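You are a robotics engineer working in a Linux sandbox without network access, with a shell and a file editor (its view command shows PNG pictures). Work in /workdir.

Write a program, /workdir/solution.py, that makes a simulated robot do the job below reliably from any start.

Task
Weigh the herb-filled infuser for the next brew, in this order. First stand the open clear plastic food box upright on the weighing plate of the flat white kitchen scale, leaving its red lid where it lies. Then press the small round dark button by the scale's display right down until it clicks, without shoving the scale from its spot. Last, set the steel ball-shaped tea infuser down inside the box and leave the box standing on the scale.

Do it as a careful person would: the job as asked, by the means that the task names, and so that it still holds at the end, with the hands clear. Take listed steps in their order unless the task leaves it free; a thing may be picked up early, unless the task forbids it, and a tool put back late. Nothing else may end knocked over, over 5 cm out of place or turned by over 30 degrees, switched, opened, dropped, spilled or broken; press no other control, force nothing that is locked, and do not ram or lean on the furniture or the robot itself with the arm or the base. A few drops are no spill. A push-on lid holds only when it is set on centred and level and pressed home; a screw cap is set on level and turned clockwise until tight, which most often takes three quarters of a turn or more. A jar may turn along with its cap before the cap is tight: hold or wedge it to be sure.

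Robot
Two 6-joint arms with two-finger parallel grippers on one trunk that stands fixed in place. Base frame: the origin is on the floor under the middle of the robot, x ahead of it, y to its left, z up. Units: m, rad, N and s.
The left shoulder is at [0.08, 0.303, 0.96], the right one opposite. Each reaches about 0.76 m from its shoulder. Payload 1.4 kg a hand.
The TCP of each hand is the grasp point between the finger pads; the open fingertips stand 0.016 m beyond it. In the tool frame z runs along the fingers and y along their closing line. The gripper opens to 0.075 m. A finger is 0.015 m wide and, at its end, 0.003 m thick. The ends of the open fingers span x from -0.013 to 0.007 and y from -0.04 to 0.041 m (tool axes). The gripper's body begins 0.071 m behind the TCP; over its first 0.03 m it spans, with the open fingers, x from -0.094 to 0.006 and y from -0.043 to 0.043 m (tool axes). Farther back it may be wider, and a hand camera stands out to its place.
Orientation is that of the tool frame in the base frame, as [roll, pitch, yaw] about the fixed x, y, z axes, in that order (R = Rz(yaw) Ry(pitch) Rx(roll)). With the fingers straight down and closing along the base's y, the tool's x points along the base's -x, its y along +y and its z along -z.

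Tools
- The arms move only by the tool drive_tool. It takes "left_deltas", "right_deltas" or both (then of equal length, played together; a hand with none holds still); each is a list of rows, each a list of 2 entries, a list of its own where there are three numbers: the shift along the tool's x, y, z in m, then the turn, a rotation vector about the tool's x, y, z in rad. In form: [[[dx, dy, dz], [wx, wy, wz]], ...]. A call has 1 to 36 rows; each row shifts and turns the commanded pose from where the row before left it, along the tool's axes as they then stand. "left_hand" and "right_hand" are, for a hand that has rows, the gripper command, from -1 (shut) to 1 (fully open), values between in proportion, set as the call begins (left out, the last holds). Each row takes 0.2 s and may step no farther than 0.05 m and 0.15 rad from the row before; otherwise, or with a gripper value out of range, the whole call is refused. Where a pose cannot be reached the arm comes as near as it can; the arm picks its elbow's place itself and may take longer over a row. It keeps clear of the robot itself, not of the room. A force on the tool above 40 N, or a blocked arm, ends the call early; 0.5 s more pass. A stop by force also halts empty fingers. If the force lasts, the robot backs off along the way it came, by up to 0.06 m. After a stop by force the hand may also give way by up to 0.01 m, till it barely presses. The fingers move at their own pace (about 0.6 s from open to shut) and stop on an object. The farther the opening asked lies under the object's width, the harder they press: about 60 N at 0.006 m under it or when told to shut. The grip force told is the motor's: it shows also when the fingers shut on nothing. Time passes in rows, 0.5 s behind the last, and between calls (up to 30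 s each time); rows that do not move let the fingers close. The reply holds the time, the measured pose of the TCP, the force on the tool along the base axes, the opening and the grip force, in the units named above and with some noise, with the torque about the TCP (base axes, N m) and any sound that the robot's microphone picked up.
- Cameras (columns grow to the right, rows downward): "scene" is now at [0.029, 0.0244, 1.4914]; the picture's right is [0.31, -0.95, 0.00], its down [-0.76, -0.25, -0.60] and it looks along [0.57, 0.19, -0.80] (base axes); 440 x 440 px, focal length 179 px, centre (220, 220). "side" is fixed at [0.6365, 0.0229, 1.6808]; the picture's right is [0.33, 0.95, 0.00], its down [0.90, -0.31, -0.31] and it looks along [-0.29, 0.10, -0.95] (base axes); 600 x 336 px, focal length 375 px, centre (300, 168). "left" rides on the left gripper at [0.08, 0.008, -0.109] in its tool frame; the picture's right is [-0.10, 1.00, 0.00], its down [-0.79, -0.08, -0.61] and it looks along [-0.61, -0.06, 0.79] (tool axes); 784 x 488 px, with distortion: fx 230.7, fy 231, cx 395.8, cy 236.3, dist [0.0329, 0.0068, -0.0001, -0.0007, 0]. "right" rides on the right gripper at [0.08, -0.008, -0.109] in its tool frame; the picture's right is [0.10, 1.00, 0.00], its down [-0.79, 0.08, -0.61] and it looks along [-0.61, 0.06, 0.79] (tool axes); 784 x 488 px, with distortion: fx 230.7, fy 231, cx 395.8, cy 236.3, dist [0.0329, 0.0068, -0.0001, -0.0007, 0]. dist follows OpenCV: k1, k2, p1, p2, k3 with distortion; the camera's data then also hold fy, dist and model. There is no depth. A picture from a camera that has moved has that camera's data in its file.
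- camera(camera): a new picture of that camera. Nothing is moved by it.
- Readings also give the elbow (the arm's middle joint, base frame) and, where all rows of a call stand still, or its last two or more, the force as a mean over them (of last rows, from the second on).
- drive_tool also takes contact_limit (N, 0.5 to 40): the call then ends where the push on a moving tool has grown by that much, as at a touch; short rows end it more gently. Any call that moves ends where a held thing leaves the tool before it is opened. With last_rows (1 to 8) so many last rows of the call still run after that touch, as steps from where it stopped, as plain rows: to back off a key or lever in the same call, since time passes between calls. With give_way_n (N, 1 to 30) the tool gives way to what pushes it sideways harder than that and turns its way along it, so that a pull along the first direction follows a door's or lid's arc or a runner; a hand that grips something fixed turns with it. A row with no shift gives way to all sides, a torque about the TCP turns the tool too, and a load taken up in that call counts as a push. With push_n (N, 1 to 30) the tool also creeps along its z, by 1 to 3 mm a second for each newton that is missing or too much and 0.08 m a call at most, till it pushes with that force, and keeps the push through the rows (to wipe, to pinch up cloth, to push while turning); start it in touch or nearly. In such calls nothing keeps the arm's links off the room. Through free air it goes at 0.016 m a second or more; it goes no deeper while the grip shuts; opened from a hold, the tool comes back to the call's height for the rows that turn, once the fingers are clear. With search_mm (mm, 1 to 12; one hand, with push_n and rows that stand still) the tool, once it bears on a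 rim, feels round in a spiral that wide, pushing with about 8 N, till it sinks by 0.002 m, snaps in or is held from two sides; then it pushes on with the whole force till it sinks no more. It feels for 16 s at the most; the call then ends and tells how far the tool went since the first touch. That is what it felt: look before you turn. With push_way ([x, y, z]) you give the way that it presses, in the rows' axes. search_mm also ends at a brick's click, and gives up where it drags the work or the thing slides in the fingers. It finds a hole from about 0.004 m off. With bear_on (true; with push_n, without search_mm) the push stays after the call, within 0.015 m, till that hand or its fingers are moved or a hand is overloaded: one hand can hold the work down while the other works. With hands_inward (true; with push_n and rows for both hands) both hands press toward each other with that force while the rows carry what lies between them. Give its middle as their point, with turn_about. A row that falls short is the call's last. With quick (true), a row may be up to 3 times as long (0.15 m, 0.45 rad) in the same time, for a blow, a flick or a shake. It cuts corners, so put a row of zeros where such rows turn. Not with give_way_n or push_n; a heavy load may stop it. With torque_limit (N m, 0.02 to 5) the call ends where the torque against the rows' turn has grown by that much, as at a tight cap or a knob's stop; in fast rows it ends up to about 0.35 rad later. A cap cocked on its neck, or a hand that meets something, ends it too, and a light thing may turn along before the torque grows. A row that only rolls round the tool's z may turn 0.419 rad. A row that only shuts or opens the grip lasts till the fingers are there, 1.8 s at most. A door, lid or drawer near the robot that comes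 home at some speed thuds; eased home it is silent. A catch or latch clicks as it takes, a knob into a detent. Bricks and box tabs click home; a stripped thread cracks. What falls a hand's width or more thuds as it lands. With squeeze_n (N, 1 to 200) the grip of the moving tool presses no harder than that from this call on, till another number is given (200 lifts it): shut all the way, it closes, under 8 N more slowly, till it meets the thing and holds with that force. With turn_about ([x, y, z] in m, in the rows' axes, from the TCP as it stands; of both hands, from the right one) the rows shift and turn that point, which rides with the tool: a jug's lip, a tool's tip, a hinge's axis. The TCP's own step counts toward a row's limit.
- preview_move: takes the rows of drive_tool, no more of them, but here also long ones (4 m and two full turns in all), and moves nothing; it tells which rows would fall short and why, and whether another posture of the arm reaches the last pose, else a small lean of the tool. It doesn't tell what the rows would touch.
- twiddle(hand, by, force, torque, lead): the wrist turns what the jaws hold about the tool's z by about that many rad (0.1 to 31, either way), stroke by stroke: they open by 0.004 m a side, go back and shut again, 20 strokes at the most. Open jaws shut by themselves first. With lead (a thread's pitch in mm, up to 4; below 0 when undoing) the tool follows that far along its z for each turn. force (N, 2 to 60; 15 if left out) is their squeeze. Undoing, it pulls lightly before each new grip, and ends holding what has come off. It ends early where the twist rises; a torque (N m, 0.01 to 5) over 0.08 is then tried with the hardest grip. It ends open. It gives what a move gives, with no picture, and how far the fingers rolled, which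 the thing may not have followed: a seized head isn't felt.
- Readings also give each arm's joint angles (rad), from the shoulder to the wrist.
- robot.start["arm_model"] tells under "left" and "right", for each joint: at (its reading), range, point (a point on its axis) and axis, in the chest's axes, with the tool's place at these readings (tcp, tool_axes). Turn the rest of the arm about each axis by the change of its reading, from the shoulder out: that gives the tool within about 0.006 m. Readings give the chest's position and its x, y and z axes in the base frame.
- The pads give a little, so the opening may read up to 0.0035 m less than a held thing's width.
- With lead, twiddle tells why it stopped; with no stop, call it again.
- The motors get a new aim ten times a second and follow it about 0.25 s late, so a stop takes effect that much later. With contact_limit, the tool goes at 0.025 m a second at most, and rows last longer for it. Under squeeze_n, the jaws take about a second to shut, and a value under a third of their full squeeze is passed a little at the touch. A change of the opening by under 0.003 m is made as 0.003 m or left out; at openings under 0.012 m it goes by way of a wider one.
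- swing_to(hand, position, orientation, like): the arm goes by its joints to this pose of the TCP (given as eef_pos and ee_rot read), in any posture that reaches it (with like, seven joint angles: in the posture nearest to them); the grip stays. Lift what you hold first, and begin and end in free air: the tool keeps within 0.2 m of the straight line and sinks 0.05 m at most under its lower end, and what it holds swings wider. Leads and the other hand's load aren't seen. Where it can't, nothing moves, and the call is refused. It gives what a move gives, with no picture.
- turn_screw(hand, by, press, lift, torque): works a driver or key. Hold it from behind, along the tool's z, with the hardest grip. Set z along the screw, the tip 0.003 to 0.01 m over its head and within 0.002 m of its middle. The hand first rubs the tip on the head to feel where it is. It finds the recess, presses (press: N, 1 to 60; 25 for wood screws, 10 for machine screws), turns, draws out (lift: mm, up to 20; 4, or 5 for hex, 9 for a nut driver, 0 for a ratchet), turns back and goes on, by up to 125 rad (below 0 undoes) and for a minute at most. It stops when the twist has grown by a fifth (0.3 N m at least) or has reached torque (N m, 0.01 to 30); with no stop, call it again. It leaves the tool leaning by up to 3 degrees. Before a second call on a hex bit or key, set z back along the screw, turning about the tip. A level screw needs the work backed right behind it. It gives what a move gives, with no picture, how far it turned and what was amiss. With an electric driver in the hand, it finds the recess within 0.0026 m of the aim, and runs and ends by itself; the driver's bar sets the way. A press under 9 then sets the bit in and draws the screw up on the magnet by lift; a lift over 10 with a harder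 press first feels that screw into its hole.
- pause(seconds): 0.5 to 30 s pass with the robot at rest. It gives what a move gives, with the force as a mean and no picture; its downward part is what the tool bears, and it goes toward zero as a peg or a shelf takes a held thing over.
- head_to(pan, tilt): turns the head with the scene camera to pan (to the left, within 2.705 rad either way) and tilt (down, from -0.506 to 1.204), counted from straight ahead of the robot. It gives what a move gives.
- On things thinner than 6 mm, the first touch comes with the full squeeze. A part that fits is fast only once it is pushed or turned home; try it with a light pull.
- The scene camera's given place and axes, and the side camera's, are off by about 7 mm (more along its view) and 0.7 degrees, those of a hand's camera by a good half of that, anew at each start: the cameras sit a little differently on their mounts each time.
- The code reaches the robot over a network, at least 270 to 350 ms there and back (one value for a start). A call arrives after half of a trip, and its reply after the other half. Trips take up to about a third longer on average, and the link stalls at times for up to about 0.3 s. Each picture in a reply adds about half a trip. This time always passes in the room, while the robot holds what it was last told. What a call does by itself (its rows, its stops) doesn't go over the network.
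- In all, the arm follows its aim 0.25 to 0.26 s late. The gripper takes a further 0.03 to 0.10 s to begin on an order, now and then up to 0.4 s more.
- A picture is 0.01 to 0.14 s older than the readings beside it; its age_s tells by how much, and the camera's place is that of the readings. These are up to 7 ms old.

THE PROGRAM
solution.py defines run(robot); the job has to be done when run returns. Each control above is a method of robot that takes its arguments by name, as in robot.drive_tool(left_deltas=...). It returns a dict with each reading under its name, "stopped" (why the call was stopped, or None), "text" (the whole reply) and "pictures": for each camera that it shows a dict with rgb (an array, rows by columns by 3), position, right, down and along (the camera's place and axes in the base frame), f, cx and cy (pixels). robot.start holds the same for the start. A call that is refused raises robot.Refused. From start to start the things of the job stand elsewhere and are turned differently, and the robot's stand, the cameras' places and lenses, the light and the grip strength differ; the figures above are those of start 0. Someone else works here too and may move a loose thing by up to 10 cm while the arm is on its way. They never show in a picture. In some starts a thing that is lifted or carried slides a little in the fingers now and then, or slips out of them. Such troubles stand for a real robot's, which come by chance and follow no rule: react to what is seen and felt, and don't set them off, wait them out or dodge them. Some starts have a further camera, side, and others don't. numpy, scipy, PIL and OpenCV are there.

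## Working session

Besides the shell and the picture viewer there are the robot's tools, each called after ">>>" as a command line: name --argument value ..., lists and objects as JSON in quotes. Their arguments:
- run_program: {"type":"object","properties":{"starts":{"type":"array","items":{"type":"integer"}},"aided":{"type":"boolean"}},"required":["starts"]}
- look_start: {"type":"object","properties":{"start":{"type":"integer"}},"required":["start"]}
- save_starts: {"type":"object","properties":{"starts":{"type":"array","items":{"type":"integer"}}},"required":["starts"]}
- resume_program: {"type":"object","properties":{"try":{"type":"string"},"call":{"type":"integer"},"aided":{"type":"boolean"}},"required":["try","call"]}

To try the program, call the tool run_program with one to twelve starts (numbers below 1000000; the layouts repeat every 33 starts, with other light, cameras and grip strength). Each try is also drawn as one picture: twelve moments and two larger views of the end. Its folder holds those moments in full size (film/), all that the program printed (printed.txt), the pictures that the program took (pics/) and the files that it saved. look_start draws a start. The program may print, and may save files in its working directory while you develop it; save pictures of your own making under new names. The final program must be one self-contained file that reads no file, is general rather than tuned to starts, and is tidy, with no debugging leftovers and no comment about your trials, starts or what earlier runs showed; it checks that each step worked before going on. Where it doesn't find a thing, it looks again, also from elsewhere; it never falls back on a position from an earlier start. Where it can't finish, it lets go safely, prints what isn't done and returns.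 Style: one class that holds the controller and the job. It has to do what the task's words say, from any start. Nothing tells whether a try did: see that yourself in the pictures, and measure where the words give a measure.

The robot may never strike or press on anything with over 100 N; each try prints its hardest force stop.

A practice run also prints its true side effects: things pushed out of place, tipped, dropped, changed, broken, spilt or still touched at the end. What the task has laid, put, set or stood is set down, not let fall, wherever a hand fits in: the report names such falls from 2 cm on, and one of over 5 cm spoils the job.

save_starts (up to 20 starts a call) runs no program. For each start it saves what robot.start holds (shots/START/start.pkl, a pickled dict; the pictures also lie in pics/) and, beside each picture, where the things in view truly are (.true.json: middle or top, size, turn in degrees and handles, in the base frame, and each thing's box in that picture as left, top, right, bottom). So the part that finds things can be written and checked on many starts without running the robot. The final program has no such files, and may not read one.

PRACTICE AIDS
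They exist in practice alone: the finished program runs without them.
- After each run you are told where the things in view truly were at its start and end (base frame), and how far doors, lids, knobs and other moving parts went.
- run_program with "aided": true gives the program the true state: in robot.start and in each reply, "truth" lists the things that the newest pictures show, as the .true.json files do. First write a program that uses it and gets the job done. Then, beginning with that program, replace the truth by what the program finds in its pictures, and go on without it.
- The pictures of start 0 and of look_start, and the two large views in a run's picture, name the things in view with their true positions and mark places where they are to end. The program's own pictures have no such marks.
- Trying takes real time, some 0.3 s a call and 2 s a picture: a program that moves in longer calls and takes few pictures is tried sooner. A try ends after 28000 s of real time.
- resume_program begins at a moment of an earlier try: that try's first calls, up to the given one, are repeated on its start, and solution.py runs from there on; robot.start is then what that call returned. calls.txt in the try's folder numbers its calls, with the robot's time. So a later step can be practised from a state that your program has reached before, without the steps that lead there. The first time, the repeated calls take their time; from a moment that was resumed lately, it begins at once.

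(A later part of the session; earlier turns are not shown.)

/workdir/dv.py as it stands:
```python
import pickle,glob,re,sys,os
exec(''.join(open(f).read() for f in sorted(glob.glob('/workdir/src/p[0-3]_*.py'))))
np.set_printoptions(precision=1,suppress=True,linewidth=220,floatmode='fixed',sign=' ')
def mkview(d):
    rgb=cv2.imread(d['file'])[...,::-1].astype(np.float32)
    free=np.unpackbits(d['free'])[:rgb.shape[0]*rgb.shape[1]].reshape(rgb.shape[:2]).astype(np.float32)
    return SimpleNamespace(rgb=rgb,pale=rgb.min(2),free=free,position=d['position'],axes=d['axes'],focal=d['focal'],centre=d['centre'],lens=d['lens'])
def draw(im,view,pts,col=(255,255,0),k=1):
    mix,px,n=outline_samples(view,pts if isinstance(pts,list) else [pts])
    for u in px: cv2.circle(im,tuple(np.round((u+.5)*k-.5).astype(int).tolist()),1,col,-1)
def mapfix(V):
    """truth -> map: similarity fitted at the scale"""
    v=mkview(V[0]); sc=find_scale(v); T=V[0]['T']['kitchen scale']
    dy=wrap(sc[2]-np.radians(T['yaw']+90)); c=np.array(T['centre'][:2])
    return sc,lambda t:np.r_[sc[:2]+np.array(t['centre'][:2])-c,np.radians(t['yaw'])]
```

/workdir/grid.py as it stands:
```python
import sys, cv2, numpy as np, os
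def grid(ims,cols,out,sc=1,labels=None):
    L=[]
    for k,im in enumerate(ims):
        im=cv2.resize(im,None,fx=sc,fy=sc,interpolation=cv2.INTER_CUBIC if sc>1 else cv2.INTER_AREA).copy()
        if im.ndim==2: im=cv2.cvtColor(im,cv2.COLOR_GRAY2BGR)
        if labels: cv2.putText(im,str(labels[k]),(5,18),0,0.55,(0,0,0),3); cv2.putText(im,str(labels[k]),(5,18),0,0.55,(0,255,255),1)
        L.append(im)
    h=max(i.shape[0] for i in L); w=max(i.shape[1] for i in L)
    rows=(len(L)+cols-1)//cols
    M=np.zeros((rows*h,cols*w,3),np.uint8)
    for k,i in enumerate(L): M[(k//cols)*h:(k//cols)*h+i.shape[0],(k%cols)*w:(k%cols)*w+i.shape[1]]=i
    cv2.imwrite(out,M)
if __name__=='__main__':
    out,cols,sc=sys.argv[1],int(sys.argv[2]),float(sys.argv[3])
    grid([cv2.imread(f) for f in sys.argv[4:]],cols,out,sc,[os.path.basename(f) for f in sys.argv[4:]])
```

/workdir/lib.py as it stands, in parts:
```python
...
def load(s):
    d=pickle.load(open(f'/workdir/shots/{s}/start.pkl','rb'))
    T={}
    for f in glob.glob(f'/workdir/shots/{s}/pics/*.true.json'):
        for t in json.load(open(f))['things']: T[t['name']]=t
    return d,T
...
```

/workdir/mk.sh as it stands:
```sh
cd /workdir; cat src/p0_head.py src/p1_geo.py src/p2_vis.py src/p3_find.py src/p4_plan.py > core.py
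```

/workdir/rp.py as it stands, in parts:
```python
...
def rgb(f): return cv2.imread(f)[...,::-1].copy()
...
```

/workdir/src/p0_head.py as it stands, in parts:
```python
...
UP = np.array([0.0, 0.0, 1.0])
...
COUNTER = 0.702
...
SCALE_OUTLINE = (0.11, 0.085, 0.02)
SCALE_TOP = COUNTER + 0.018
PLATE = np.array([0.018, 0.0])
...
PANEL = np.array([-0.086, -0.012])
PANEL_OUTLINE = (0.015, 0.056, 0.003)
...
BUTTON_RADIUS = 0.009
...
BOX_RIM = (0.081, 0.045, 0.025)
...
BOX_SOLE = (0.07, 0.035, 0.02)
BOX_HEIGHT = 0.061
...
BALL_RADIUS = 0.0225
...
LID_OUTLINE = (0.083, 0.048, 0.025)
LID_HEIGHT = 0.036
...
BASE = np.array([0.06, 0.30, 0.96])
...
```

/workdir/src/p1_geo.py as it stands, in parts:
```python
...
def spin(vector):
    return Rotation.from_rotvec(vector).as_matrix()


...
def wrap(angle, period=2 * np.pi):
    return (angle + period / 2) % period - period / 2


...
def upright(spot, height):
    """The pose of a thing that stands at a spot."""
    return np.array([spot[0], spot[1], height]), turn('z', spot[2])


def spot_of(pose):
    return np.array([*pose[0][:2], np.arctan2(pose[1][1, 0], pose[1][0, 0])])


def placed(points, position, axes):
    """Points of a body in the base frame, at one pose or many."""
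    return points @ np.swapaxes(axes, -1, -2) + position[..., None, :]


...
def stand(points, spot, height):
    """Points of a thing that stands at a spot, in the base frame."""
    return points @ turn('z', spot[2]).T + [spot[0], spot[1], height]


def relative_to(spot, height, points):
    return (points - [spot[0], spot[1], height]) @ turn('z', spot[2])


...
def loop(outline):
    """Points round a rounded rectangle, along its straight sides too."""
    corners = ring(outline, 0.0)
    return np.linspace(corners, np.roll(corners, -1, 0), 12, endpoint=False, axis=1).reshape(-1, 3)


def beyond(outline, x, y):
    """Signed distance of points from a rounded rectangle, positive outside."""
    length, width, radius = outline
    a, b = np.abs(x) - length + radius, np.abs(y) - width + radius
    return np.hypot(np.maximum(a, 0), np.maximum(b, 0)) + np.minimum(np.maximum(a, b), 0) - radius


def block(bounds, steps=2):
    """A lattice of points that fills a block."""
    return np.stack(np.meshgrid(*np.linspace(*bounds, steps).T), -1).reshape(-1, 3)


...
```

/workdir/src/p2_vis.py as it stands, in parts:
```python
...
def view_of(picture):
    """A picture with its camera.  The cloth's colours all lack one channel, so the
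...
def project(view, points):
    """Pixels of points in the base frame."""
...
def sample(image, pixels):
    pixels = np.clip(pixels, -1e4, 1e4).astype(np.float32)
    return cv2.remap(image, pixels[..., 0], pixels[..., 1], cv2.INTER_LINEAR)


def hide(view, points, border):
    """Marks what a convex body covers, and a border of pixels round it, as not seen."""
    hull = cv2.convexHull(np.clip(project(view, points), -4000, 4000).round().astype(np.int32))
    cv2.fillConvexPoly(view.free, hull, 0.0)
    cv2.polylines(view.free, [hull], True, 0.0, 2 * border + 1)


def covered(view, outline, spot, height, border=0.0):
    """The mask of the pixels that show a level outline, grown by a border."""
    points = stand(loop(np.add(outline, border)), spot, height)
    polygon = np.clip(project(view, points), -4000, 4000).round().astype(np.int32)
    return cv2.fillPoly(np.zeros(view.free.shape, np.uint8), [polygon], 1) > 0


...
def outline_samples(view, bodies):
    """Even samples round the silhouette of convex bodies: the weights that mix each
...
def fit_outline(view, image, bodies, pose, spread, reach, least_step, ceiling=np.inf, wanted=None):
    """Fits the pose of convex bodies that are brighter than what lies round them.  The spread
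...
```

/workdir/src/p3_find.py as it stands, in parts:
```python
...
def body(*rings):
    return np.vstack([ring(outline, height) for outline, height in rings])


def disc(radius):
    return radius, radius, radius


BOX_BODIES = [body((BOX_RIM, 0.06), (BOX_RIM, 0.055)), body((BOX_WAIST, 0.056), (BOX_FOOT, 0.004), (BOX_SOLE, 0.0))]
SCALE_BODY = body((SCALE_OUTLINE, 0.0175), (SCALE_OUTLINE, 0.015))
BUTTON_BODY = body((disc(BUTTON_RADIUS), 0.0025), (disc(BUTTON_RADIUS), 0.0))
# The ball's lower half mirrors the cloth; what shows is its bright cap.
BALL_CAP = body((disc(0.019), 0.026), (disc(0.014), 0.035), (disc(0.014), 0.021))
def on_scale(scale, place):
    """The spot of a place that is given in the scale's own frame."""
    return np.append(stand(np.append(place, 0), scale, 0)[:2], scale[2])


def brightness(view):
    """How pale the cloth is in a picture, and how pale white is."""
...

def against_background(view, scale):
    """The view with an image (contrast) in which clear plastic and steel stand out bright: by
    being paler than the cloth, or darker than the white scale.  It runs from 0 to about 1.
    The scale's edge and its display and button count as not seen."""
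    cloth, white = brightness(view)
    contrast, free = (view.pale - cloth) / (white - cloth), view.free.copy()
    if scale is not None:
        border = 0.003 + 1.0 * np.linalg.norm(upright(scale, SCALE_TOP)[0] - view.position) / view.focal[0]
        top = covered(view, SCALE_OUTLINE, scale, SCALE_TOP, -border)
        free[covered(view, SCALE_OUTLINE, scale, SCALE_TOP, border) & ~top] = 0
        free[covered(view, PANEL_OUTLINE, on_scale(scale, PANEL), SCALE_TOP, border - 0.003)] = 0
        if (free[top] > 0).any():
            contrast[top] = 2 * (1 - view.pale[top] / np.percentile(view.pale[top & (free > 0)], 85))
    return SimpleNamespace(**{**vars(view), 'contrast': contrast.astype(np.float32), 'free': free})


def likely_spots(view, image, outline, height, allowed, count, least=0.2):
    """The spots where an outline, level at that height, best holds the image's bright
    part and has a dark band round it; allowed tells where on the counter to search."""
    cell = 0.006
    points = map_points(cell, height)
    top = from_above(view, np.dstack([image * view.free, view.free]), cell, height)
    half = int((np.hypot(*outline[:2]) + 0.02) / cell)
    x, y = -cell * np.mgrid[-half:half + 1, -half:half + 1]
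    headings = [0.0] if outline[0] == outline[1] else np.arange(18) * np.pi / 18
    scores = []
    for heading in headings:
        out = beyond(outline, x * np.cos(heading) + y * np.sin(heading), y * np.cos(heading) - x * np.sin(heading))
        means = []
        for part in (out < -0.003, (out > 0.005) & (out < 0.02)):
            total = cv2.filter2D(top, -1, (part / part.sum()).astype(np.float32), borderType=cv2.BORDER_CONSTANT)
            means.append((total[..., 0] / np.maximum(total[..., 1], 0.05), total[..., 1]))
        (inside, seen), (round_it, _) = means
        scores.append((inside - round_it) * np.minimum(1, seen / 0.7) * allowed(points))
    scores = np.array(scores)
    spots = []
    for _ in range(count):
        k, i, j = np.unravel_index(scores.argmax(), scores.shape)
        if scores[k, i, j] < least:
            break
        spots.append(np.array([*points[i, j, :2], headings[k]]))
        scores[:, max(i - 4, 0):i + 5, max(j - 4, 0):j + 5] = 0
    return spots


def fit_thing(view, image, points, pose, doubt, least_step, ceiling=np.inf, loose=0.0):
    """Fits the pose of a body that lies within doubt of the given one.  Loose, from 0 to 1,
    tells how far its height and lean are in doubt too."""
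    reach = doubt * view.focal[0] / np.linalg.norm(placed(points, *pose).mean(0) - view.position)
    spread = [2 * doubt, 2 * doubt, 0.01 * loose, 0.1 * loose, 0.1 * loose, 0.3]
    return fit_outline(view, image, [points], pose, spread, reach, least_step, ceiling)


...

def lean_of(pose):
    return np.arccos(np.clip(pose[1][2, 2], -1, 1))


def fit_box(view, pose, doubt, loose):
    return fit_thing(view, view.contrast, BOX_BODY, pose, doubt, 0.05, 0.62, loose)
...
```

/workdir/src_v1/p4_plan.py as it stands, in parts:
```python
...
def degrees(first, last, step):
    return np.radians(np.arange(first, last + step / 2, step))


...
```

View /workdir/v/a.png

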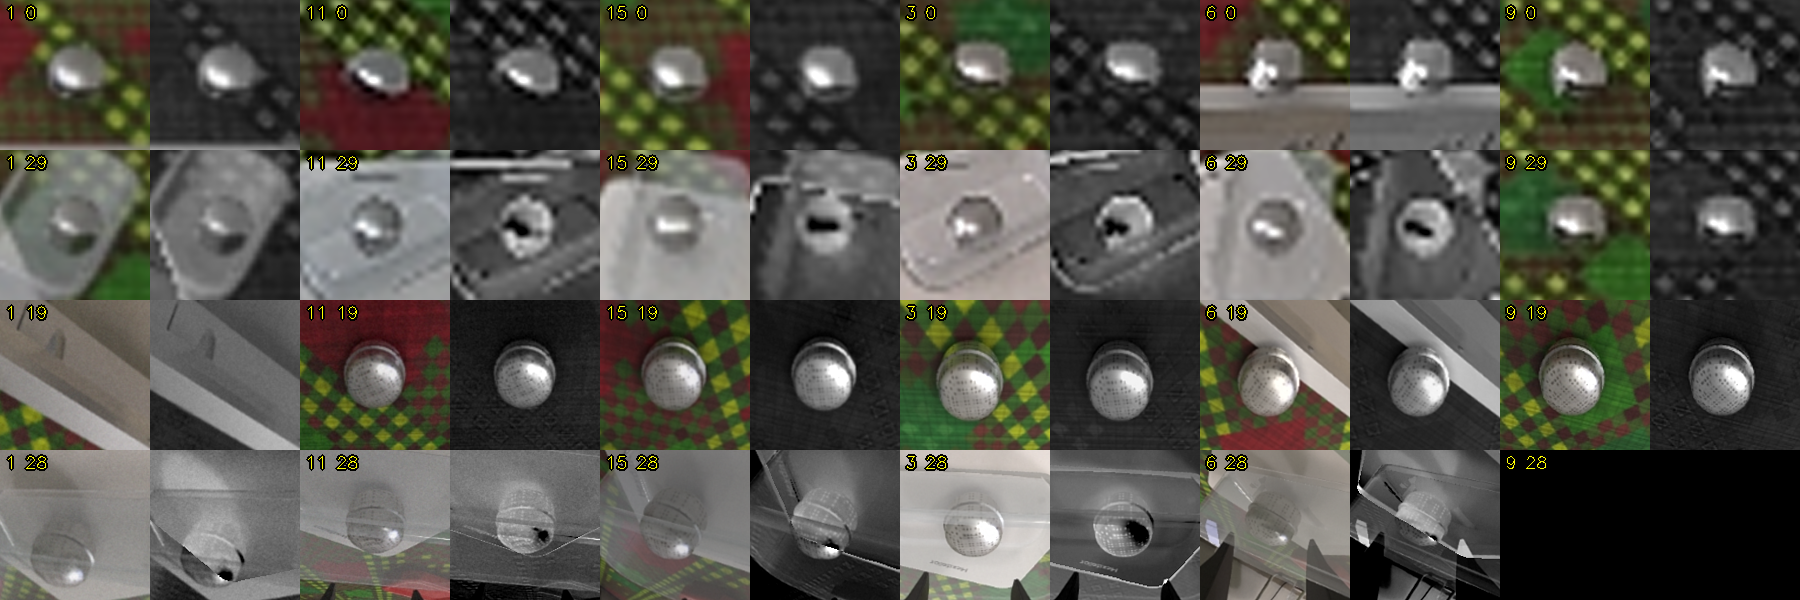

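```bash
cd /workdir; python3 - <<'EOF'
s=open('src/p3_find.py').read()
s=s.replace('''SCALE_BODY = body((SCALE_OUTLINE, 0.0175), (SCALE_OUTLINE, 0.015))
BUTTON_BODY = body((disc(BUTTON_RADIUS), 0.0025), (disc(BUTTON_RADIUS), 0.0))''','''SCALE_BODY = body((SCALE_OUTLINE, -0.0005), (SCALE_OUTLINE, -0.003))
BUTTON_BODY = body((disc(BUTTON_RADIUS), -0.0005), (disc(BUTTON_RADIUS), -0.003))''')
s=s[:s.index('def fit_thing')]+'''def fit_thing(view, image, bodies, pose, doubt, loose, least_step, ceiling=np.inf):
    """Fits the pose of a thing that lies within doubt of the given one.  Loose, from 0 to 1,
    tells how far its height and lean are in doubt too."""
    reach = doubt * view.focal[0] / np.linalg.norm(placed(np.vstack(bodies), *pose).mean(0) - view.position)
    spread = [2 * doubt, 2 * doubt, 0.01 * loose, 0.1 * loose, 0.1 * loose, 0.3]
    return fit_outline(view, image, bodies, pose, spread, reach, least_step, ceiling)


def within_reach(points):
    x, y = points[..., 0], np.abs(points[..., 1])
    return (np.hypot(x - BASE[0], y - BASE[1]) < 0.76) & (y < 0.55)


def best_fit(fits, least_match, least_seen):
    """The pose of the best fit that is good enough, or None."""
    fits = [fit for fit in fits if fit.match >= least_match and fit.seen >= least_seen]
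    return max(fits, key=lambda fit: fit.match * fit.seen ** 0.3).pose if fits else None


def refind_scale(view, pose, loose=0.0):
    """The pose of the scale's top, near the given one."""
    return best_fit([fit_thing(view, view.pale, [SCALE_BODY], pose, 0.012, loose, 20)], 0.6, 0.25)


def find_scale(view):
    """The scale's spot, heading away from the display."""
    cloth, white = brightness(view)
    image = np.clip(((view.pale - cloth) / (white - cloth) - 0.5) / 0.2, 0, 1).astype(np.float32)
    for spot in likely_spots(view, image, SCALE_OUTLINE, SCALE_TOP, within_reach, 2):
        pose = refind_scale(view, upright(spot, SCALE_TOP))
        if pose is not None:
            ends = [spot_of(pose), spot_of(pose) + [0, 0, np.pi]]
            panels = [view.pale[covered(view, PANEL_OUTLINE, on_scale(end, PANEL), SCALE_TOP, -0.004) & (view.free > 0)]
                      for end in ends]
            if min(map(len, panels)) >= 10:
                return ends[np.argmin([np.percentile(panel, 10) for panel in panels])]
    return None


def refind_button(view, pose):
    """The pose of the button's top, near the given one."""
    fit = fit_thing(view, -view.pale, [BUTTON_BODY], pose, 0.006, 0.0, 25)
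    found = best_fit([fit], 0.75, 0.4)
    return found and (found[0], pose[1])


def resting(spot, scale):
    """The pose in which the box rests at a spot: on the cloth, on the scale or across its edge."""
    sole = loop(BOX_SOLE)
    ground = np.where(outside(SCALE_OUTLINE, scale, stand(sole, spot, 0)) < -0.005, SCALE_TOP, COUNTER)
    along, across, height = linprog([0, 0, 1], -(sole + UP), -ground, bounds=(None, None)).x
    position, axes = upright(spot, height)
    return position, axes @ spin([across, -along, 0])


def fit_box(view, pose, doubt, loose=0.0):
    return fit_thing(view, view.contrast, BOX_BODIES, pose, doubt, loose, 0.05, 0.62)


def refind_box(view, scale, pose, loose):
    """The box's pose, near the given one."""
    view = against_background(view, scale)
    return best_fit([fit_box(view, pose, doubt, loose) for doubt in (0.005, 0.012)], 0.7, 0.2)


def find_box(view, scale):
    """The pose of the box."""
    view = against_background(view, scale)
    film = np.clip((view.contrast - 0.08) / 0.2, 0, 1)
    fits = []
    for spot in likely_spots(view, film, BOX_RIM, COUNTER + 0.8 * BOX_HEIGHT, within_reach, 4):
        fit = fit_box(view, resting(spot, scale), 0.014)
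        fits.append(fit_box(view, resting(spot_of(fit.pose), scale), 0.007))
    return best_fit(fits, 0.65, 0.35)


def find_ball(view, scale, box, near=None):
    """The infuser's pose, anywhere or near a given one.  On the scale, in the box or not,
    it is a dark disc; on the cloth, a bright cap."""
    def allowed(points):
        return within_reach(points) if near is None else np.linalg.norm((points - near[0])[..., :2], axis=-1) < 0.02

    def over_scale(points):
        return allowed(points) & (outside(SCALE_OUTLINE, scale, points) < -0.005)

    def over_cloth(points):
        return allowed(points) & (outside(SCALE_OUTLINE, scale, points) > 0.015)

    view = against_background(view, scale)
    dark = np.clip((np.abs(view.contrast) - 0.2) / 0.3, 0, 1)
    for spot in likely_spots(view, dark, disc(BALL_RADIUS), SCALE_TOP + 0.022, over_scale, 1, 0.4):
        return upright(spot, SCALE_TOP)
    if box is not None:
        hide(view, placed(np.vstack(BOX_BODIES), *box), 1)
    bright, smooth = np.clip((view.contrast - 0.1) / 0.4, 0, 1), cv2.GaussianBlur(view.pale, (0, 0), 0.8)
    for spot in likely_spots(view, bright, disc(0.016), COUNTER + 0.028, over_cloth, 3, 0.4):
        pose = best_fit([fit_thing(view, smooth, [BALL_CAP], upright(spot, COUNTER), 0.008, 0.0, 10)], 0.4, 0.5)
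        if pose is not None:
            return pose[0], np.eye(3)
    return None


def find_lid(view):
    """The red lid's spot."""
    redness = view.rgb[..., 0] - view.rgb[..., 1]
    red = np.clip((redness / np.percentile(redness, 99.8) - 0.6) / 0.25, 0, 1).astype(np.float32)
    spots = likely_spots(view, red, LID_OUTLINE, COUNTER + LID_HEIGHT, lambda points: np.abs(points[..., 1]) < 0.5, 1)
    return spots[0] if spots else None
'''
open('src/p3_find.py','w').write(s)
s=open('src/p1_geo.py').read()
s=s.replace('''def block(bounds''','''def outside(outline, spot, points):
    """Signed distance, seen from above, of points from an outline that lies at a spot."""
    x, y, _ = np.moveaxis(relative_to(spot, 0.0, points), -1, 0)
    return beyond(outline, x, y)


def block(bounds''')
s=s.replace('''def placed(points''','''def lean_of(pose):
    return np.arccos(np.clip(pose[1][2, 2], -1, 1))


def placed(points''')
open('src/p1_geo.py','w').write(s)
EOF
cat lib.py; cat t_coarse.py | head -30; cat t_collect.py
```

```text
import pickle, json, glob, os
import numpy as np, cv2
from scipy.spatial.transform import Rotation as Rot
def load(s):
    d=pickle.load(open(f'/workdir/shots/{s}/start.pkl','rb'))
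    T={}
    for f in glob.glob(f'/workdir/shots/{s}/pics/*.true.json'):
        for t in json.load(open(f))['things']: T[t['name']]=t
    return d,T
def fk(m,q,frames=False):
    R=np.eye(3); t=np.zeros(3); out=[]
    for i in range(7):
        a=np.array(m['axis'][i]); p=np.array(m['point'][i])
        out.append((R@p+t,R@a))
        if not a.any(): continue
        Ri=Rot.from_rotvec(a/np.linalg.norm(a)*(q[i]-m['at'][i])).as_matrix()
        t=t+R@(p-Ri@p); R=R@Ri
    P=R@np.array(m['tcp'])+t; Q=R@np.array(m['tool_axes']).T
    return (P,Q,out) if frames else (P,Q)
from grid import grid
np.set_printoptions(precision=4,suppress=True,linewidth=200)
class Cam:
    def __init__(s,p):
        s.rgb=p['rgb']; s.t=np.array(p['position'],float)
        R=np.array([p['right'],p['down'],p['along']],float).T
        u,_,v=np.linalg.svd(R); s.R=u@v
        s.K=np.array([[p['f'],0,p['cx']],[0,p.get('fy',p['f']),p['cy']],[0,0,1.]]); s.d=np.array(p.get('dist',np.zeros(5)),float)
    def project(s,P):
        c=(np.asarray(P)-s.t)@s.R; z=np.maximum(c[...,2],1e-3)
        x=c[...,0]/z;y=c[...,1]/z; r2=np.minimum(x*x+y*y,9); k1,k2,p1,p2,k3=s.d
        g=1+r2*(k1+r2*(k2+r2*k3))
        return np.stack([(x*g+2*p1*x*y+p2*(r2+2*x*x))*s.K[0,0]+s.K[0,2],(y*g+p1*(r2+2*y*y)+2*p2*x*y)*s.K[1,1]+s.K[1,2]],-1)
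    def rays(s,uv):
        uv=np.asarray(uv,float); n=cv2.undistortPointsIter(uv.reshape(-1,1,2),s.K,s.d,None,None,(3,30,1e-9)).reshape(-1,2)
        return (np.c_[n,np.ones(len(n))]@s.R.T).reshape(uv.shape[:-1]+(3,))
    def on(s,uv,z):
        r=s.rays(uv); return s.t+r*((z-s.t[2])/r[...,2])[...,None]
    def ortho(s,z=0.702,res=0.002,x=(0.95,0.3),y=(0.6,-0.6),img=None):
        X,Y=np.meshgrid(np.arange(x[0],x[1],-res),np.arange(y[0],y[1],-res),indexing='ij')
        uv=s.project(np.stack([X,Y,np.full_like(X,z)],-1)).astype(np.float32)
        return cv2.remap(s.rgb if img is None else img,uv[...,0],uv[...,1],cv2.INTER_CUBIC)
def pics(run):
    st,LOG=pickle.load(open(f'/workdir/runs/{run}/log.pkl','rb'))
    last=dict(st); out=[]
    for name,tag,k,o in LOG:
        if 'left_eef_pos' in o: last=o
        for c,p in o.get('pictures',{}).items(): out.append((c,tag,p,last,o.get('truth')))
    return st,out
from core import *
from lib import load,grid
import time
np.set_printoptions(precision=1,suppress=True,linewidth=200)
for cam in ('scene','side'):
  for s in range(20):
    d,T=load(s); v=view_of(d['pictures'][cam]); t=time.time()
    sc=find_scale(v)
    if sc is not None: hide(v,stand(SCALE_BODY,sc,COUNTER),2)
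    b=find_box(v)
    if b is not None: hide(v,stand(BOX_BODY,b,COUNTER),2)
    i=find_ball(v); l=find_lid(v)
    def e(x,n,off,per):
        if x is None: return 'None'
        return str(np.r_[(x[:2]-T[n]['centre'][:2])*1000,np.degrees(wrap(x[2]-np.radians(T[n]['yaw']+off),per))][:3 if per>1 else 2])
    print(cam,s,'scale',e(sc,'kitchen scale',90,2*np.pi),'box',e(b,'food box',0,np.pi),'ball',e(i,'steel tea infuser',0,.1),'lid',None if l is None else l*[1000,1000,57.3],'%.1f'%(time.time()-t))
import sys,pickle,importlib.util
from rp import *
import numpy as np
exec(''.join(open(f).read() for f in sorted(glob.glob('src/p[0-5]_*.py'))))
class Mock:
    start={}
    def camera(s,camera): return {'pictures':{camera:full(s.p)}}
for run in sys.argv[1:]:
    m=Mock(); W=Weighing(m); out=[]; seen=set()
    for n,c,p,rd,T in walk(run):
        m.p=p; W.readings=rd
        if c=='scene':
            v=W.picture(c); v.agree=-1
            if W.cloth is None: W.cloth={cell: cloth_pattern(v, cell) for cell in (0.006, 0.003)}
        elif c not in seen: W.find_fingertips(c); seen.add(c); continue
        else: v=W.look(c)
        d=dict(n=n,cam=c,file=p['file'],position=v.position,axes=v.axes,focal=v.focal,centre=v.centre,lens=v.lens,free=np.packbits(v.free>.5),agree=v.agree,T=T)
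        if c!='scene': d.update(read=W.read_pose(c),true=W.pose(c),opening=W.opening(c),force=rd[c+'_ft_force'],tips=W.tips[c],q=rd[c+'_joint angles'])
        out.append(d)
    pickle.dump(out,open(f'v/{run}.pkl','wb')); print(run,[d['agree'] for d in out])
```

```bash
cd /workdir; cat > t_find.py <<'EOF'
from dv import *
from lib import load
import time
def e(x,T,n,off,per,ref=0):
    if x is None: return 'None'
    if isinstance(x,tuple): x=spot_of(x)
    if n not in T: return '?'
    return str(np.r_[(x[:2]-T[n]['centre'][:2]-ref)*1000,np.degrees(wrap(x[2]-np.radians(T[n].get('yaw',0)+off),per))][:3 if per>1 else 2].round().astype(int).tolist())
def allof(v,T,tag):
    t=time.time(); sc=find_scale(v)
    if sc is None: print(tag,'no scale'); return
    ref=sc[:2]-T['kitchen scale']['centre'][:2]
    b=find_box(v,sc); i=find_ball(v,sc,b); l=find_lid(v)
    print(tag,'scale',e(sc,T,'kitchen scale',90,2*np.pi),'box',e(b,T,'food box',0,np.pi,ref),b and '%.0f'%((b[0][2]-COUNTER)*1000),'ball',e(i,T,'steel tea infuser',0,.1,ref),i and '%.0f'%((i[0][2]-COUNTER)*1000),'lid',None if l is None else (l*[1000,1000,57.3]).round().astype(int).tolist(),'%.1f'%(time.time()-t))
if 's' in sys.argv[1]:
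  for s in range(20):
    d,T=load(s); allof(view_of(d['pictures']['scene']),T,s)
if 'r' in sys.argv[1]:
  for f in sorted(glob.glob('v/006*.pkl')):
    for i,d in enumerate(pickle.load(open(f,'rb'))):
        if d['cam']=='scene': allof(mkview(d),d['T'],f[6:-4]+' %d'%i)
EOF
python3 t_find.py sr
```

```text
0 no scale
1 scale [-8, 11, 0] box [1, -4, -1] -0 ball [2, -2] 0 lid [753, 261, 80] 0.7
2 scale [2, 4, 0] box [0, -2, 0] -0 ball [-65, 202] 18 lid [753, 201, 90] 0.6
3 scale [22, 2, 0] box [0, 1, 2] -0 ball [-99, 151] 18 lid [831, 153, 90] 0.6
4 no scale
5 scale [-11, 3, -180] box [1, -1, 0] -0 ball [73, 144] 18 lid [741, 249, 90] 0.6
6 no scale
7 scale [-7, 0, 0] box [5, 2, 2] -0 ball [-287, -271] 0 lid [753, 147, 90] 0.6
8 scale [-5, 2, -179] box [-1, -2, 1] -0 ball [87, 127] 18 lid [795, 153, 90] 0.6
9 no scale
10 no scale
11 scale [-4, 0, -1] box [4, -1, 0] -0 ball [120, 214] 18 lid [801, 147, 90] 0.6
12 scale [-58, -540, 138] box [49, 559, 0] -0 ball [199, 161] 18 lid [741, 219, 90] 0.6
13 scale [-11, 0, 0] box [0, -1, 2] -0 ball [85, 210] 18 lid [795, 195, 80] 0.6
14 no scale
15 scale [6, -2, 0] box [1, 1, -1] -0 ball [191, 110] 18 lid [759, 195, 90] 0.6
16 scale [14, 7, 0] box [2, 0, -1] -0 ball [159, 253] 18 lid [825, 255, 90] 0.6
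17 scale [-1, -3, 0] box [3, 2, 1] -0 ball [74, 108] 18 lid [705, 195, 90] 0.6
18 scale [-12, -3, -180] box [3, -3, 6] -0 ball [10, 93] 18 lid [741, 147, 80] 0.6
19 no scale
start1 0 scale [-6, 12, 0] box [1, 0, -1] -0 ball [2, -2] 0 lid [747, 261, 90] 0.6
start1 11 scale [-6, 11, 0] box None None ball [293, 169] 18 lid [747, 261, 90] 0.6
start1 29 scale [-6, 12, 0] box [-2, 5, 2] 13 ball [-279, -466] 0 lid [747, 261, 90] 0.6
start11 0 scale [-4, -1, 0] box [4, 0, 0] -0 ball [-1, -1] 0 lid [801, 147, 90] 0.6
start11 11 scale [-4, -2, 0] box None None ball [120, 216] 18 lid [795, 147, 90] 0.6
start11 29 scale [-4, -1, 0] box None None ball [6, 1] 18 lid [795, 147, 100] 0.6
start15 0 scale [6, -3, 0] box [2, 2, -1] -0 ball [2, -1] 0 lid [765, 195, 80] 0.6
start15 11 scale [6, -3, 0] box None None ball [317, 147] 18 lid [765, 195, 80] 0.6
start15 29 scale [6, -3, 0] box [0, -3, 0] 18 ball [49, -33] 18 lid [765, 195, 80] 0.6
start3 0 scale [22, 0, 0] box [-2, 2, 1] -0 ball [4, -3] 0 lid [831, 153, 90] 0.6
start3 11 scale [22, 0, 0] box None None ball [51, 177] 18 lid [831, 153, 90] 0.6
start3 29 scale [21, 0, 0] box [-17, -4, -20] 18 ball [8, 0] 18 lid [831, 153, 90] 0.6
start6 0 scale [-14, 12, 1] box [2, -5, 0] -0 ball [8, 0] 0 lid [735, 255, 90] 0.6
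start6 11 scale [-14, 12, 1] box None None ball [230, 139] 18 lid [735, 255, 90] 0.6
start6 29 scale [-14, 11, 1] box None None ball [0, 1] 18 lid [735, 255, 90] 0.6
start9 0 scale [-6, 17, 1] box [0, 4, 2] -0 ball [2, 0] 0 lid [801, 219, 80] 0.6
start9 11 scale [-6, 17, 1] box None None ball [2, -1] 0 lid [801, 219, 80] 0.6
start9 29 scale [-6, 17, 1] box None None ball [2, -2] 0 lid [801, 219, 80] 0.6
```

```bash
cd /workdir; cat > t_v.py <<'EOF'
from dv import *
from grid import grid
ims=[];lab=[]
for idx in (11,29):
  for f in sorted(glob.glob('v/006*.pkl')):
    V=pickle.load(open(f,'rb')); sc,fix=mapfix(V); d=V[min(idx,len(V)-1)]; v=mkview(d); a=against_background(v,sc)
    u=project(v,np.r_[sc[:2],.72][None])[0].astype(int); k=4; r=38
    cut=lambda im:cv2.resize(im[u[1]-r:u[1]+r,u[0]-r:u[0]+r],None,fx=k,fy=k,interpolation=cv2.INTER_NEAREST)
    c=cv2.cvtColor(np.clip(a.contrast*250+40,0,255).astype(np.uint8),cv2.COLOR_GRAY2BGR); c[a.free<.5,1:]=0
    ims.append(np.vstack([cut(v.rgb[...,::-1].astype(np.uint8)),cut(c)])); lab.append(f[11:-4]+' %d'%idx)
grid(ims,6,'v/a.png',1,lab)
EOF
python3 t_v.py
```

```text
(no output)
```

View /workdir/v/a.png

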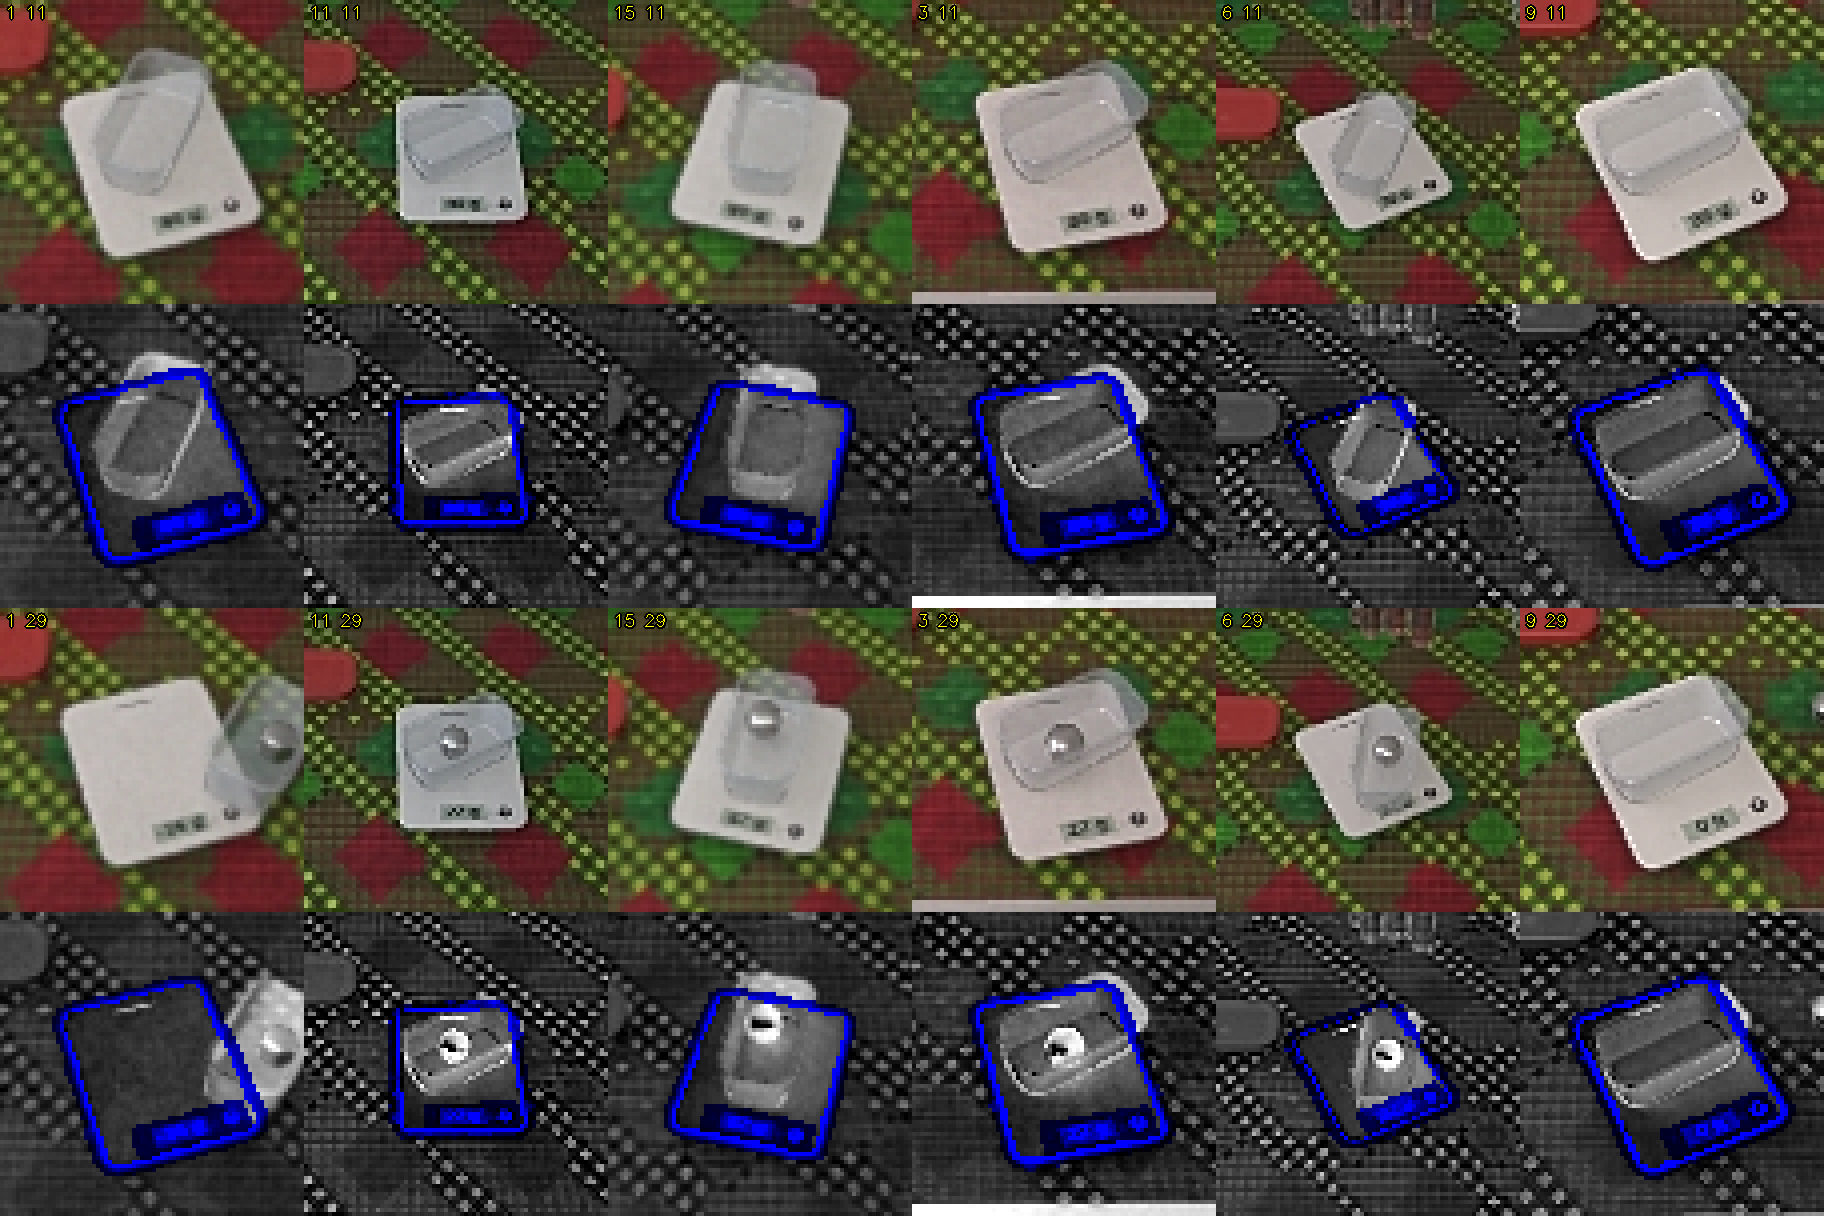

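```bash
cd /workdir; python3 - <<'EOF'
s=open('src/p3_find.py').read()
old=s[s.index('def against_background'):s.index('def likely_spots')]
new='''def against_background(view, scale):
    """The view with an image (contrast) in which clear plastic and steel stand out bright: by
    being paler than the cloth, or darker than the scale's white top.  It runs from 0 to
    about 1.  The scale's edge and its display and button count as not seen."""
    cloth, white = brightness(view)
    contrast, free = (view.pale - cloth) / (white - cloth), view.free.copy()
    border = 0.003 + np.linalg.norm(upright(scale, SCALE_TOP)[0] - view.position) / view.focal[0]
    top = covered(view, SCALE_OUTLINE, scale, SCALE_TOP, -border)
    free[covered(view, SCALE_OUTLINE, scale, SCALE_TOP, border) & ~top] = 0
    free[covered(view, PANEL_OUTLINE, on_scale(scale, PANEL), SCALE_TOP, border - 0.003)] = 0
    if (free[top] > 0).any():
        contrast[top] = 2 * (1 - view.pale[top] / np.percentile(view.pale[top & (free > 0)], 85))
    return SimpleNamespace(**{**vars(view), 'contrast': contrast.astype(np.float32), 'free': free, 'top': top})


'''
s=s.replace(old,new)
old=s[s.index('def find_box'):s.index('def find_ball')]
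new='''def edged_spot(view, scale, middle):
    """The spot, within a few cm of a given one, where the box's outline best meets edges."""
    offsets = block([[-0.04, -0.04, 0.0], [0.04, 0.04, 0.0]], 15)[::15]
    height = resting(middle, scale)[0][2]
    span = 0.005 * view.focal[0] / np.linalg.norm(upright(middle, height)[0] - view.position) + 0.5
    best = (0.0, middle)
    for heading in np.arange(18) * np.pi / 18:
        spot = np.append(middle[:2], heading)
        bodies = [stand(part, spot, height) for part in BOX_BODIES]
        mix, _, normals = outline_samples(view, bodies)
        if len(mix):
            pixels = project(view, mix @ np.vstack(bodies) + offsets[:, None])
            inner, outer = pixels - span * normals, pixels + span * normals
            step = np.clip(sample(view.contrast, inner) - sample(view.contrast, outer), -0.15, 0.15)
            scores = (step * sample(view.free, inner) * sample(view.free, outer)).mean(1)
            best = max(best, (scores.max(), spot + offsets[scores.argmax()]), key=lambda entry: entry[0])
    return best[1]


def find_box(view, scale):
    """The pose of the box."""
    view = against_background(view, scale)
    film = np.clip((view.contrast - 0.08) / 0.2, 0, 1)
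    spots = likely_spots(view, film, BOX_RIM, COUNTER + 0.8 * BOX_HEIGHT, within_reach, 3)
    fits = []
    for middle in spots + [on_scale(scale, PLATE)]:
        fit = fit_box(view, resting(edged_spot(view, scale, middle), scale), 0.008)
        fits.append(fit_box(view, resting(spot_of(fit.pose), scale), 0.005))
    return best_fit(fits, 0.65, 0.35)


'''
s=s.replace(old,new)
s=s.replace("dark = np.clip((np.abs(view.contrast) - 0.2) / 0.3, 0, 1)","dark = np.clip((np.abs(view.contrast) - 0.3) / 0.2, 0, 1) * view.top")
open('src/p3_find.py','w').write(s)
EOF
python3 - <<'EOF'
import sys; sys.path.insert(0,'/workdir')
from dv import *
print(block([[-0.04, -0.04, 0.0], [0.04, 0.04, 0.0]], 3)[::3]*100)
EOF
python3 t_find.py r
```

```text
[[-4.0 -4.0  0.0]
 [ 0.0 -4.0  0.0]
 [ 4.0 -4.0  0.0]
 [-4.0  0.0  0.0]
 [ 0.0  0.0  0.0]
 [ 4.0  0.0  0.0]
 [-4.0  4.0  0.0]
 [ 0.0  4.0  0.0]
 [ 4.0  4.0  0.0]]
start1 0 scale [-6, 12, 0] box [1, 0, -1] -0 ball [2, -2] 0 lid [747, 261, 90] 0.6
start1 11 scale [-6, 11, 0] box [-1, -2, 3] 18 ball [2, -1] 0 lid [747, 261, 90] 0.7
start1 29 scale [-6, 12, 0] box [-2, 6, 2] 13 ball [-279, -466] 0 lid [747, 261, 90] 0.7
start11 0 scale [-4, -1, 0] box [4, 0, 0] -0 ball [-1, -1] 0 lid [801, 147, 90] 0.6
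start11 11 scale [-4, -2, 0] box None None ball [-1, -1] 0 lid [795, 147, 90] 0.7
start11 29 scale [-4, -1, 0] box None None ball [6, 1] 18 lid [795, 147, 100] 0.6
start15 0 scale [6, -3, 0] box [2, 2, -1] -0 ball [2, -1] 0 lid [765, 195, 80] 0.7
start15 11 scale [6, -3, 0] box [136, -363, -77] -0 ball [2, -2] 0 lid [765, 195, 80] 0.7
start15 29 scale [6, -3, 0] box [136, -369, -75] -0 ball [-5, -3] 18 lid [765, 195, 80] 0.6
start3 0 scale [22, 0, 0] box [-2, 2, 1] -0 ball [4, -3] 0 lid [831, 153, 90] 0.6
start3 11 scale [22, 0, 0] box [-4, -1, 2] 18 ball [4, -4] 0 lid [831, 153, 90] 0.7
start3 29 scale [21, 0, 0] box [-5, -1, 2] 18 ball [2, 0] 18 lid [831, 153, 90] 0.6
start6 0 scale [-14, 12, 1] box [2, -5, 0] -0 ball [8, 0] 0 lid [735, 255, 90] 0.7
start6 11 scale [-14, 12, 1] box [-2, -5, 0] 18 ball [230, 139] 18 lid [735, 255, 90] 0.6
start6 29 scale [-14, 11, 1] box [154, -355, -80] -0 ball [0, 1] 18 lid [735, 255, 90] 0.6
start9 0 scale [-6, 17, 1] box [0, 4, 2] -0 ball [2, 0] 0 lid [801, 219, 80] 0.6
start9 11 scale [-6, 17, 1] box [-2, -3, 1] 18 ball [2, -1] 0 lid [801, 219, 80] 0.7
start9 29 scale [-6, 17, 1] box [-2, -3, 1] 18 ball [2, -2] 0 lid [801, 219, 80] 0.7
```

```bash
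cd /workdir; cat > t_v.py <<'EOF'
from dv import *
from grid import grid
ims=[];lab=[]
for f,idx in [('11',11),('15',11),('6',29),('6',11),('1',29)]:
    V=pickle.load(open(f'v/006_start{f}.pkl','rb')); sc,fix=mapfix(V); d=V[min(idx,len(V)-1)]; v=mkview(d); sc=find_scale(v); a=against_background(v,sc)
    u=project(v,np.r_[sc[:2],.72][None])[0].astype(int); k=5; r=38
    c=cv2.resize(cv2.cvtColor(np.clip(a.contrast*300+40,0,255).astype(np.uint8),cv2.COLOR_GRAY2BGR)*np.dstack([a.free*0+1,a.free,a.free]).astype(np.uint8),None,fx=k,fy=k,interpolation=cv2.INTER_NEAREST)
    film = np.clip((a.contrast - 0.08) / 0.2, 0, 1)
    for m in likely_spots(a, film, BOX_RIM, COUNTER + 0.8 * BOX_HEIGHT, within_reach, 3)+[on_scale(sc,PLATE)]:
        e=edged_spot(a,sc,m); f1=fit_box(a,resting(e,sc),.008); f2=fit_box(a,resting(spot_of(f1.pose),sc),.005)
        print(f,idx,m*[1000,1000,57.3],e*[1000,1000,57.3],spot_of(f2.pose)*[1000,1000,57.3],'%.2f %.2f | %.2f %.2f'%(f1.seen,f1.match,f2.seen,f2.match))
    t=d['T']['food box']; f3=fit_box(a,resting(fix(t),sc),.005); print('  true',fix(t)*[1000,1000,57.3],f3.seen,f3.match)
    draw(c,v,[placed(b,*f2.pose) for b in BOX_BODIES],(0,255,255),k)
    ims.append(c[k*(u[1]-r):k*(u[1]+r),k*(u[0]-r):k*(u[0]+r)]); lab.append(f+' %d'%idx)
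grid(ims,5,'v/a.png',1,lab)
EOF
python3 t_v.py
```

```text
11 11 [ 351.0 -471.0   90.0] [ 345.3 -459.6   90.0] [ 338.4 -448.2   89.9] 0.98 0.45 | 0.96 0.42
11 11 [ 351.0 -507.0  110.0] [ 356.7 -529.9  120.0] [ 358.1 -526.3  117.7] 1.00 0.47 | 1.00 0.47
11 11 [ 345.0 -441.0   90.0] [ 345.0 -463.9   90.0] [ 338.4 -448.3   89.8] 0.98 0.45 | 0.96 0.42
11 11 [663.0 -83.2   1.0] [645.9 -88.9 120.0] [648.8 -81.2 116.0] 0.30 1.00 | 0.30 1.00
  true [652.8 -83.4 119.0] 0.3023255813953488 0.9230769230769231
15 11 [ 795.0 -405.0   90.0] [ 829.3 -416.4   90.0] [ 831.5 -423.7   92.3] 1.00 0.73 | 1.00 0.77
15 11 [ 813.0 -375.0    0.0] [ 830.1 -415.0   90.0] [ 831.5 -423.7   92.3] 1.00 0.75 | 1.00 0.77
15 11 [ 807.0 -435.0    0.0] [ 829.9 -417.9   90.0] [ 831.5 -423.7   92.3] 1.00 0.73 | 1.00 0.77
15 11 [700.9 -58.9 345.1] [700.9 -64.6 170.0] [696.2 -63.0 170.1] 0.77 0.81 | 0.77 0.81
  true [695.8 -60.3 -11.0] 0.7659574468085106 0.8055555555555556
6 29 [ 795.0 -327.0  140.0] [ 806.4 -344.1   80.0] [ 803.3 -343.5   93.3] 1.00 0.74 | 1.00 0.74
6 29 [ 789.0 -357.0    0.0] [ 806.1 -345.6   80.0] [ 803.0 -343.0   92.7] 1.00 0.77 | 1.00 0.74
6 29 [ 621.0    9.0    0.0] [ 655.3    3.3  170.0] [ 646.6    8.7  175.7] 0.29 0.82 | 0.33 0.85
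6 29 [ 682.7   42.4   26.2] [ 659.9    8.1  170.0] [ 647.1    8.6  176.4] 0.36 0.86 | 0.29 0.82
  true [ 649.6   11.6  173.0] 0.3333333333333333 0.8461538461538461
6 11 [ 795.0 -327.0  140.0] [ 806.4 -344.1   80.0] [ 803.1 -344.1   93.6] 1.00 0.72 | 1.00 0.77
6 11 [ 789.0 -357.0    0.0] [ 806.1 -339.9   80.0] [ 803.2 -344.3   93.6] 1.00 0.77 | 1.00 0.72
6 11 [ 801.0 -297.0    0.0] [ 801.0 -337.0   80.0] [ 802.8 -343.3   93.4] 1.00 0.79 | 1.00 0.74
6 11 [ 683.4   42.5   26.2] [ 660.5   25.4  160.0] [ 659.8   25.0  160.2] 0.42 1.00 | 0.45 1.00
  true [ 661.6   29.6  160.0] 0.42105263157894735 1.0
1 29 [603.0 -69.0 160.0] [597.3 -69.0 150.0] [592.6 -61.4 156.6] 0.75 0.95 | 0.74 0.97
1 29 [ 807.0 -309.0    0.0] [ 812.7 -349.0   80.0] [ 817.4 -350.7   87.0] 1.00 0.62 | 1.00 0.62
1 29 [ 801.0 -357.0    0.0] [ 812.4 -351.3   80.0] [ 817.4 -350.7   86.9] 1.00 0.62 | 1.00 0.62
1 29 [ 608.8   50.6   18.2] [ 614.5   90.6   50.0] [ 611.4   91.6   45.9] 0.77 0.37 | 0.77 0.32
  true [594.8 -67.4 -25.0] 0.74 0.9459459459459459
```

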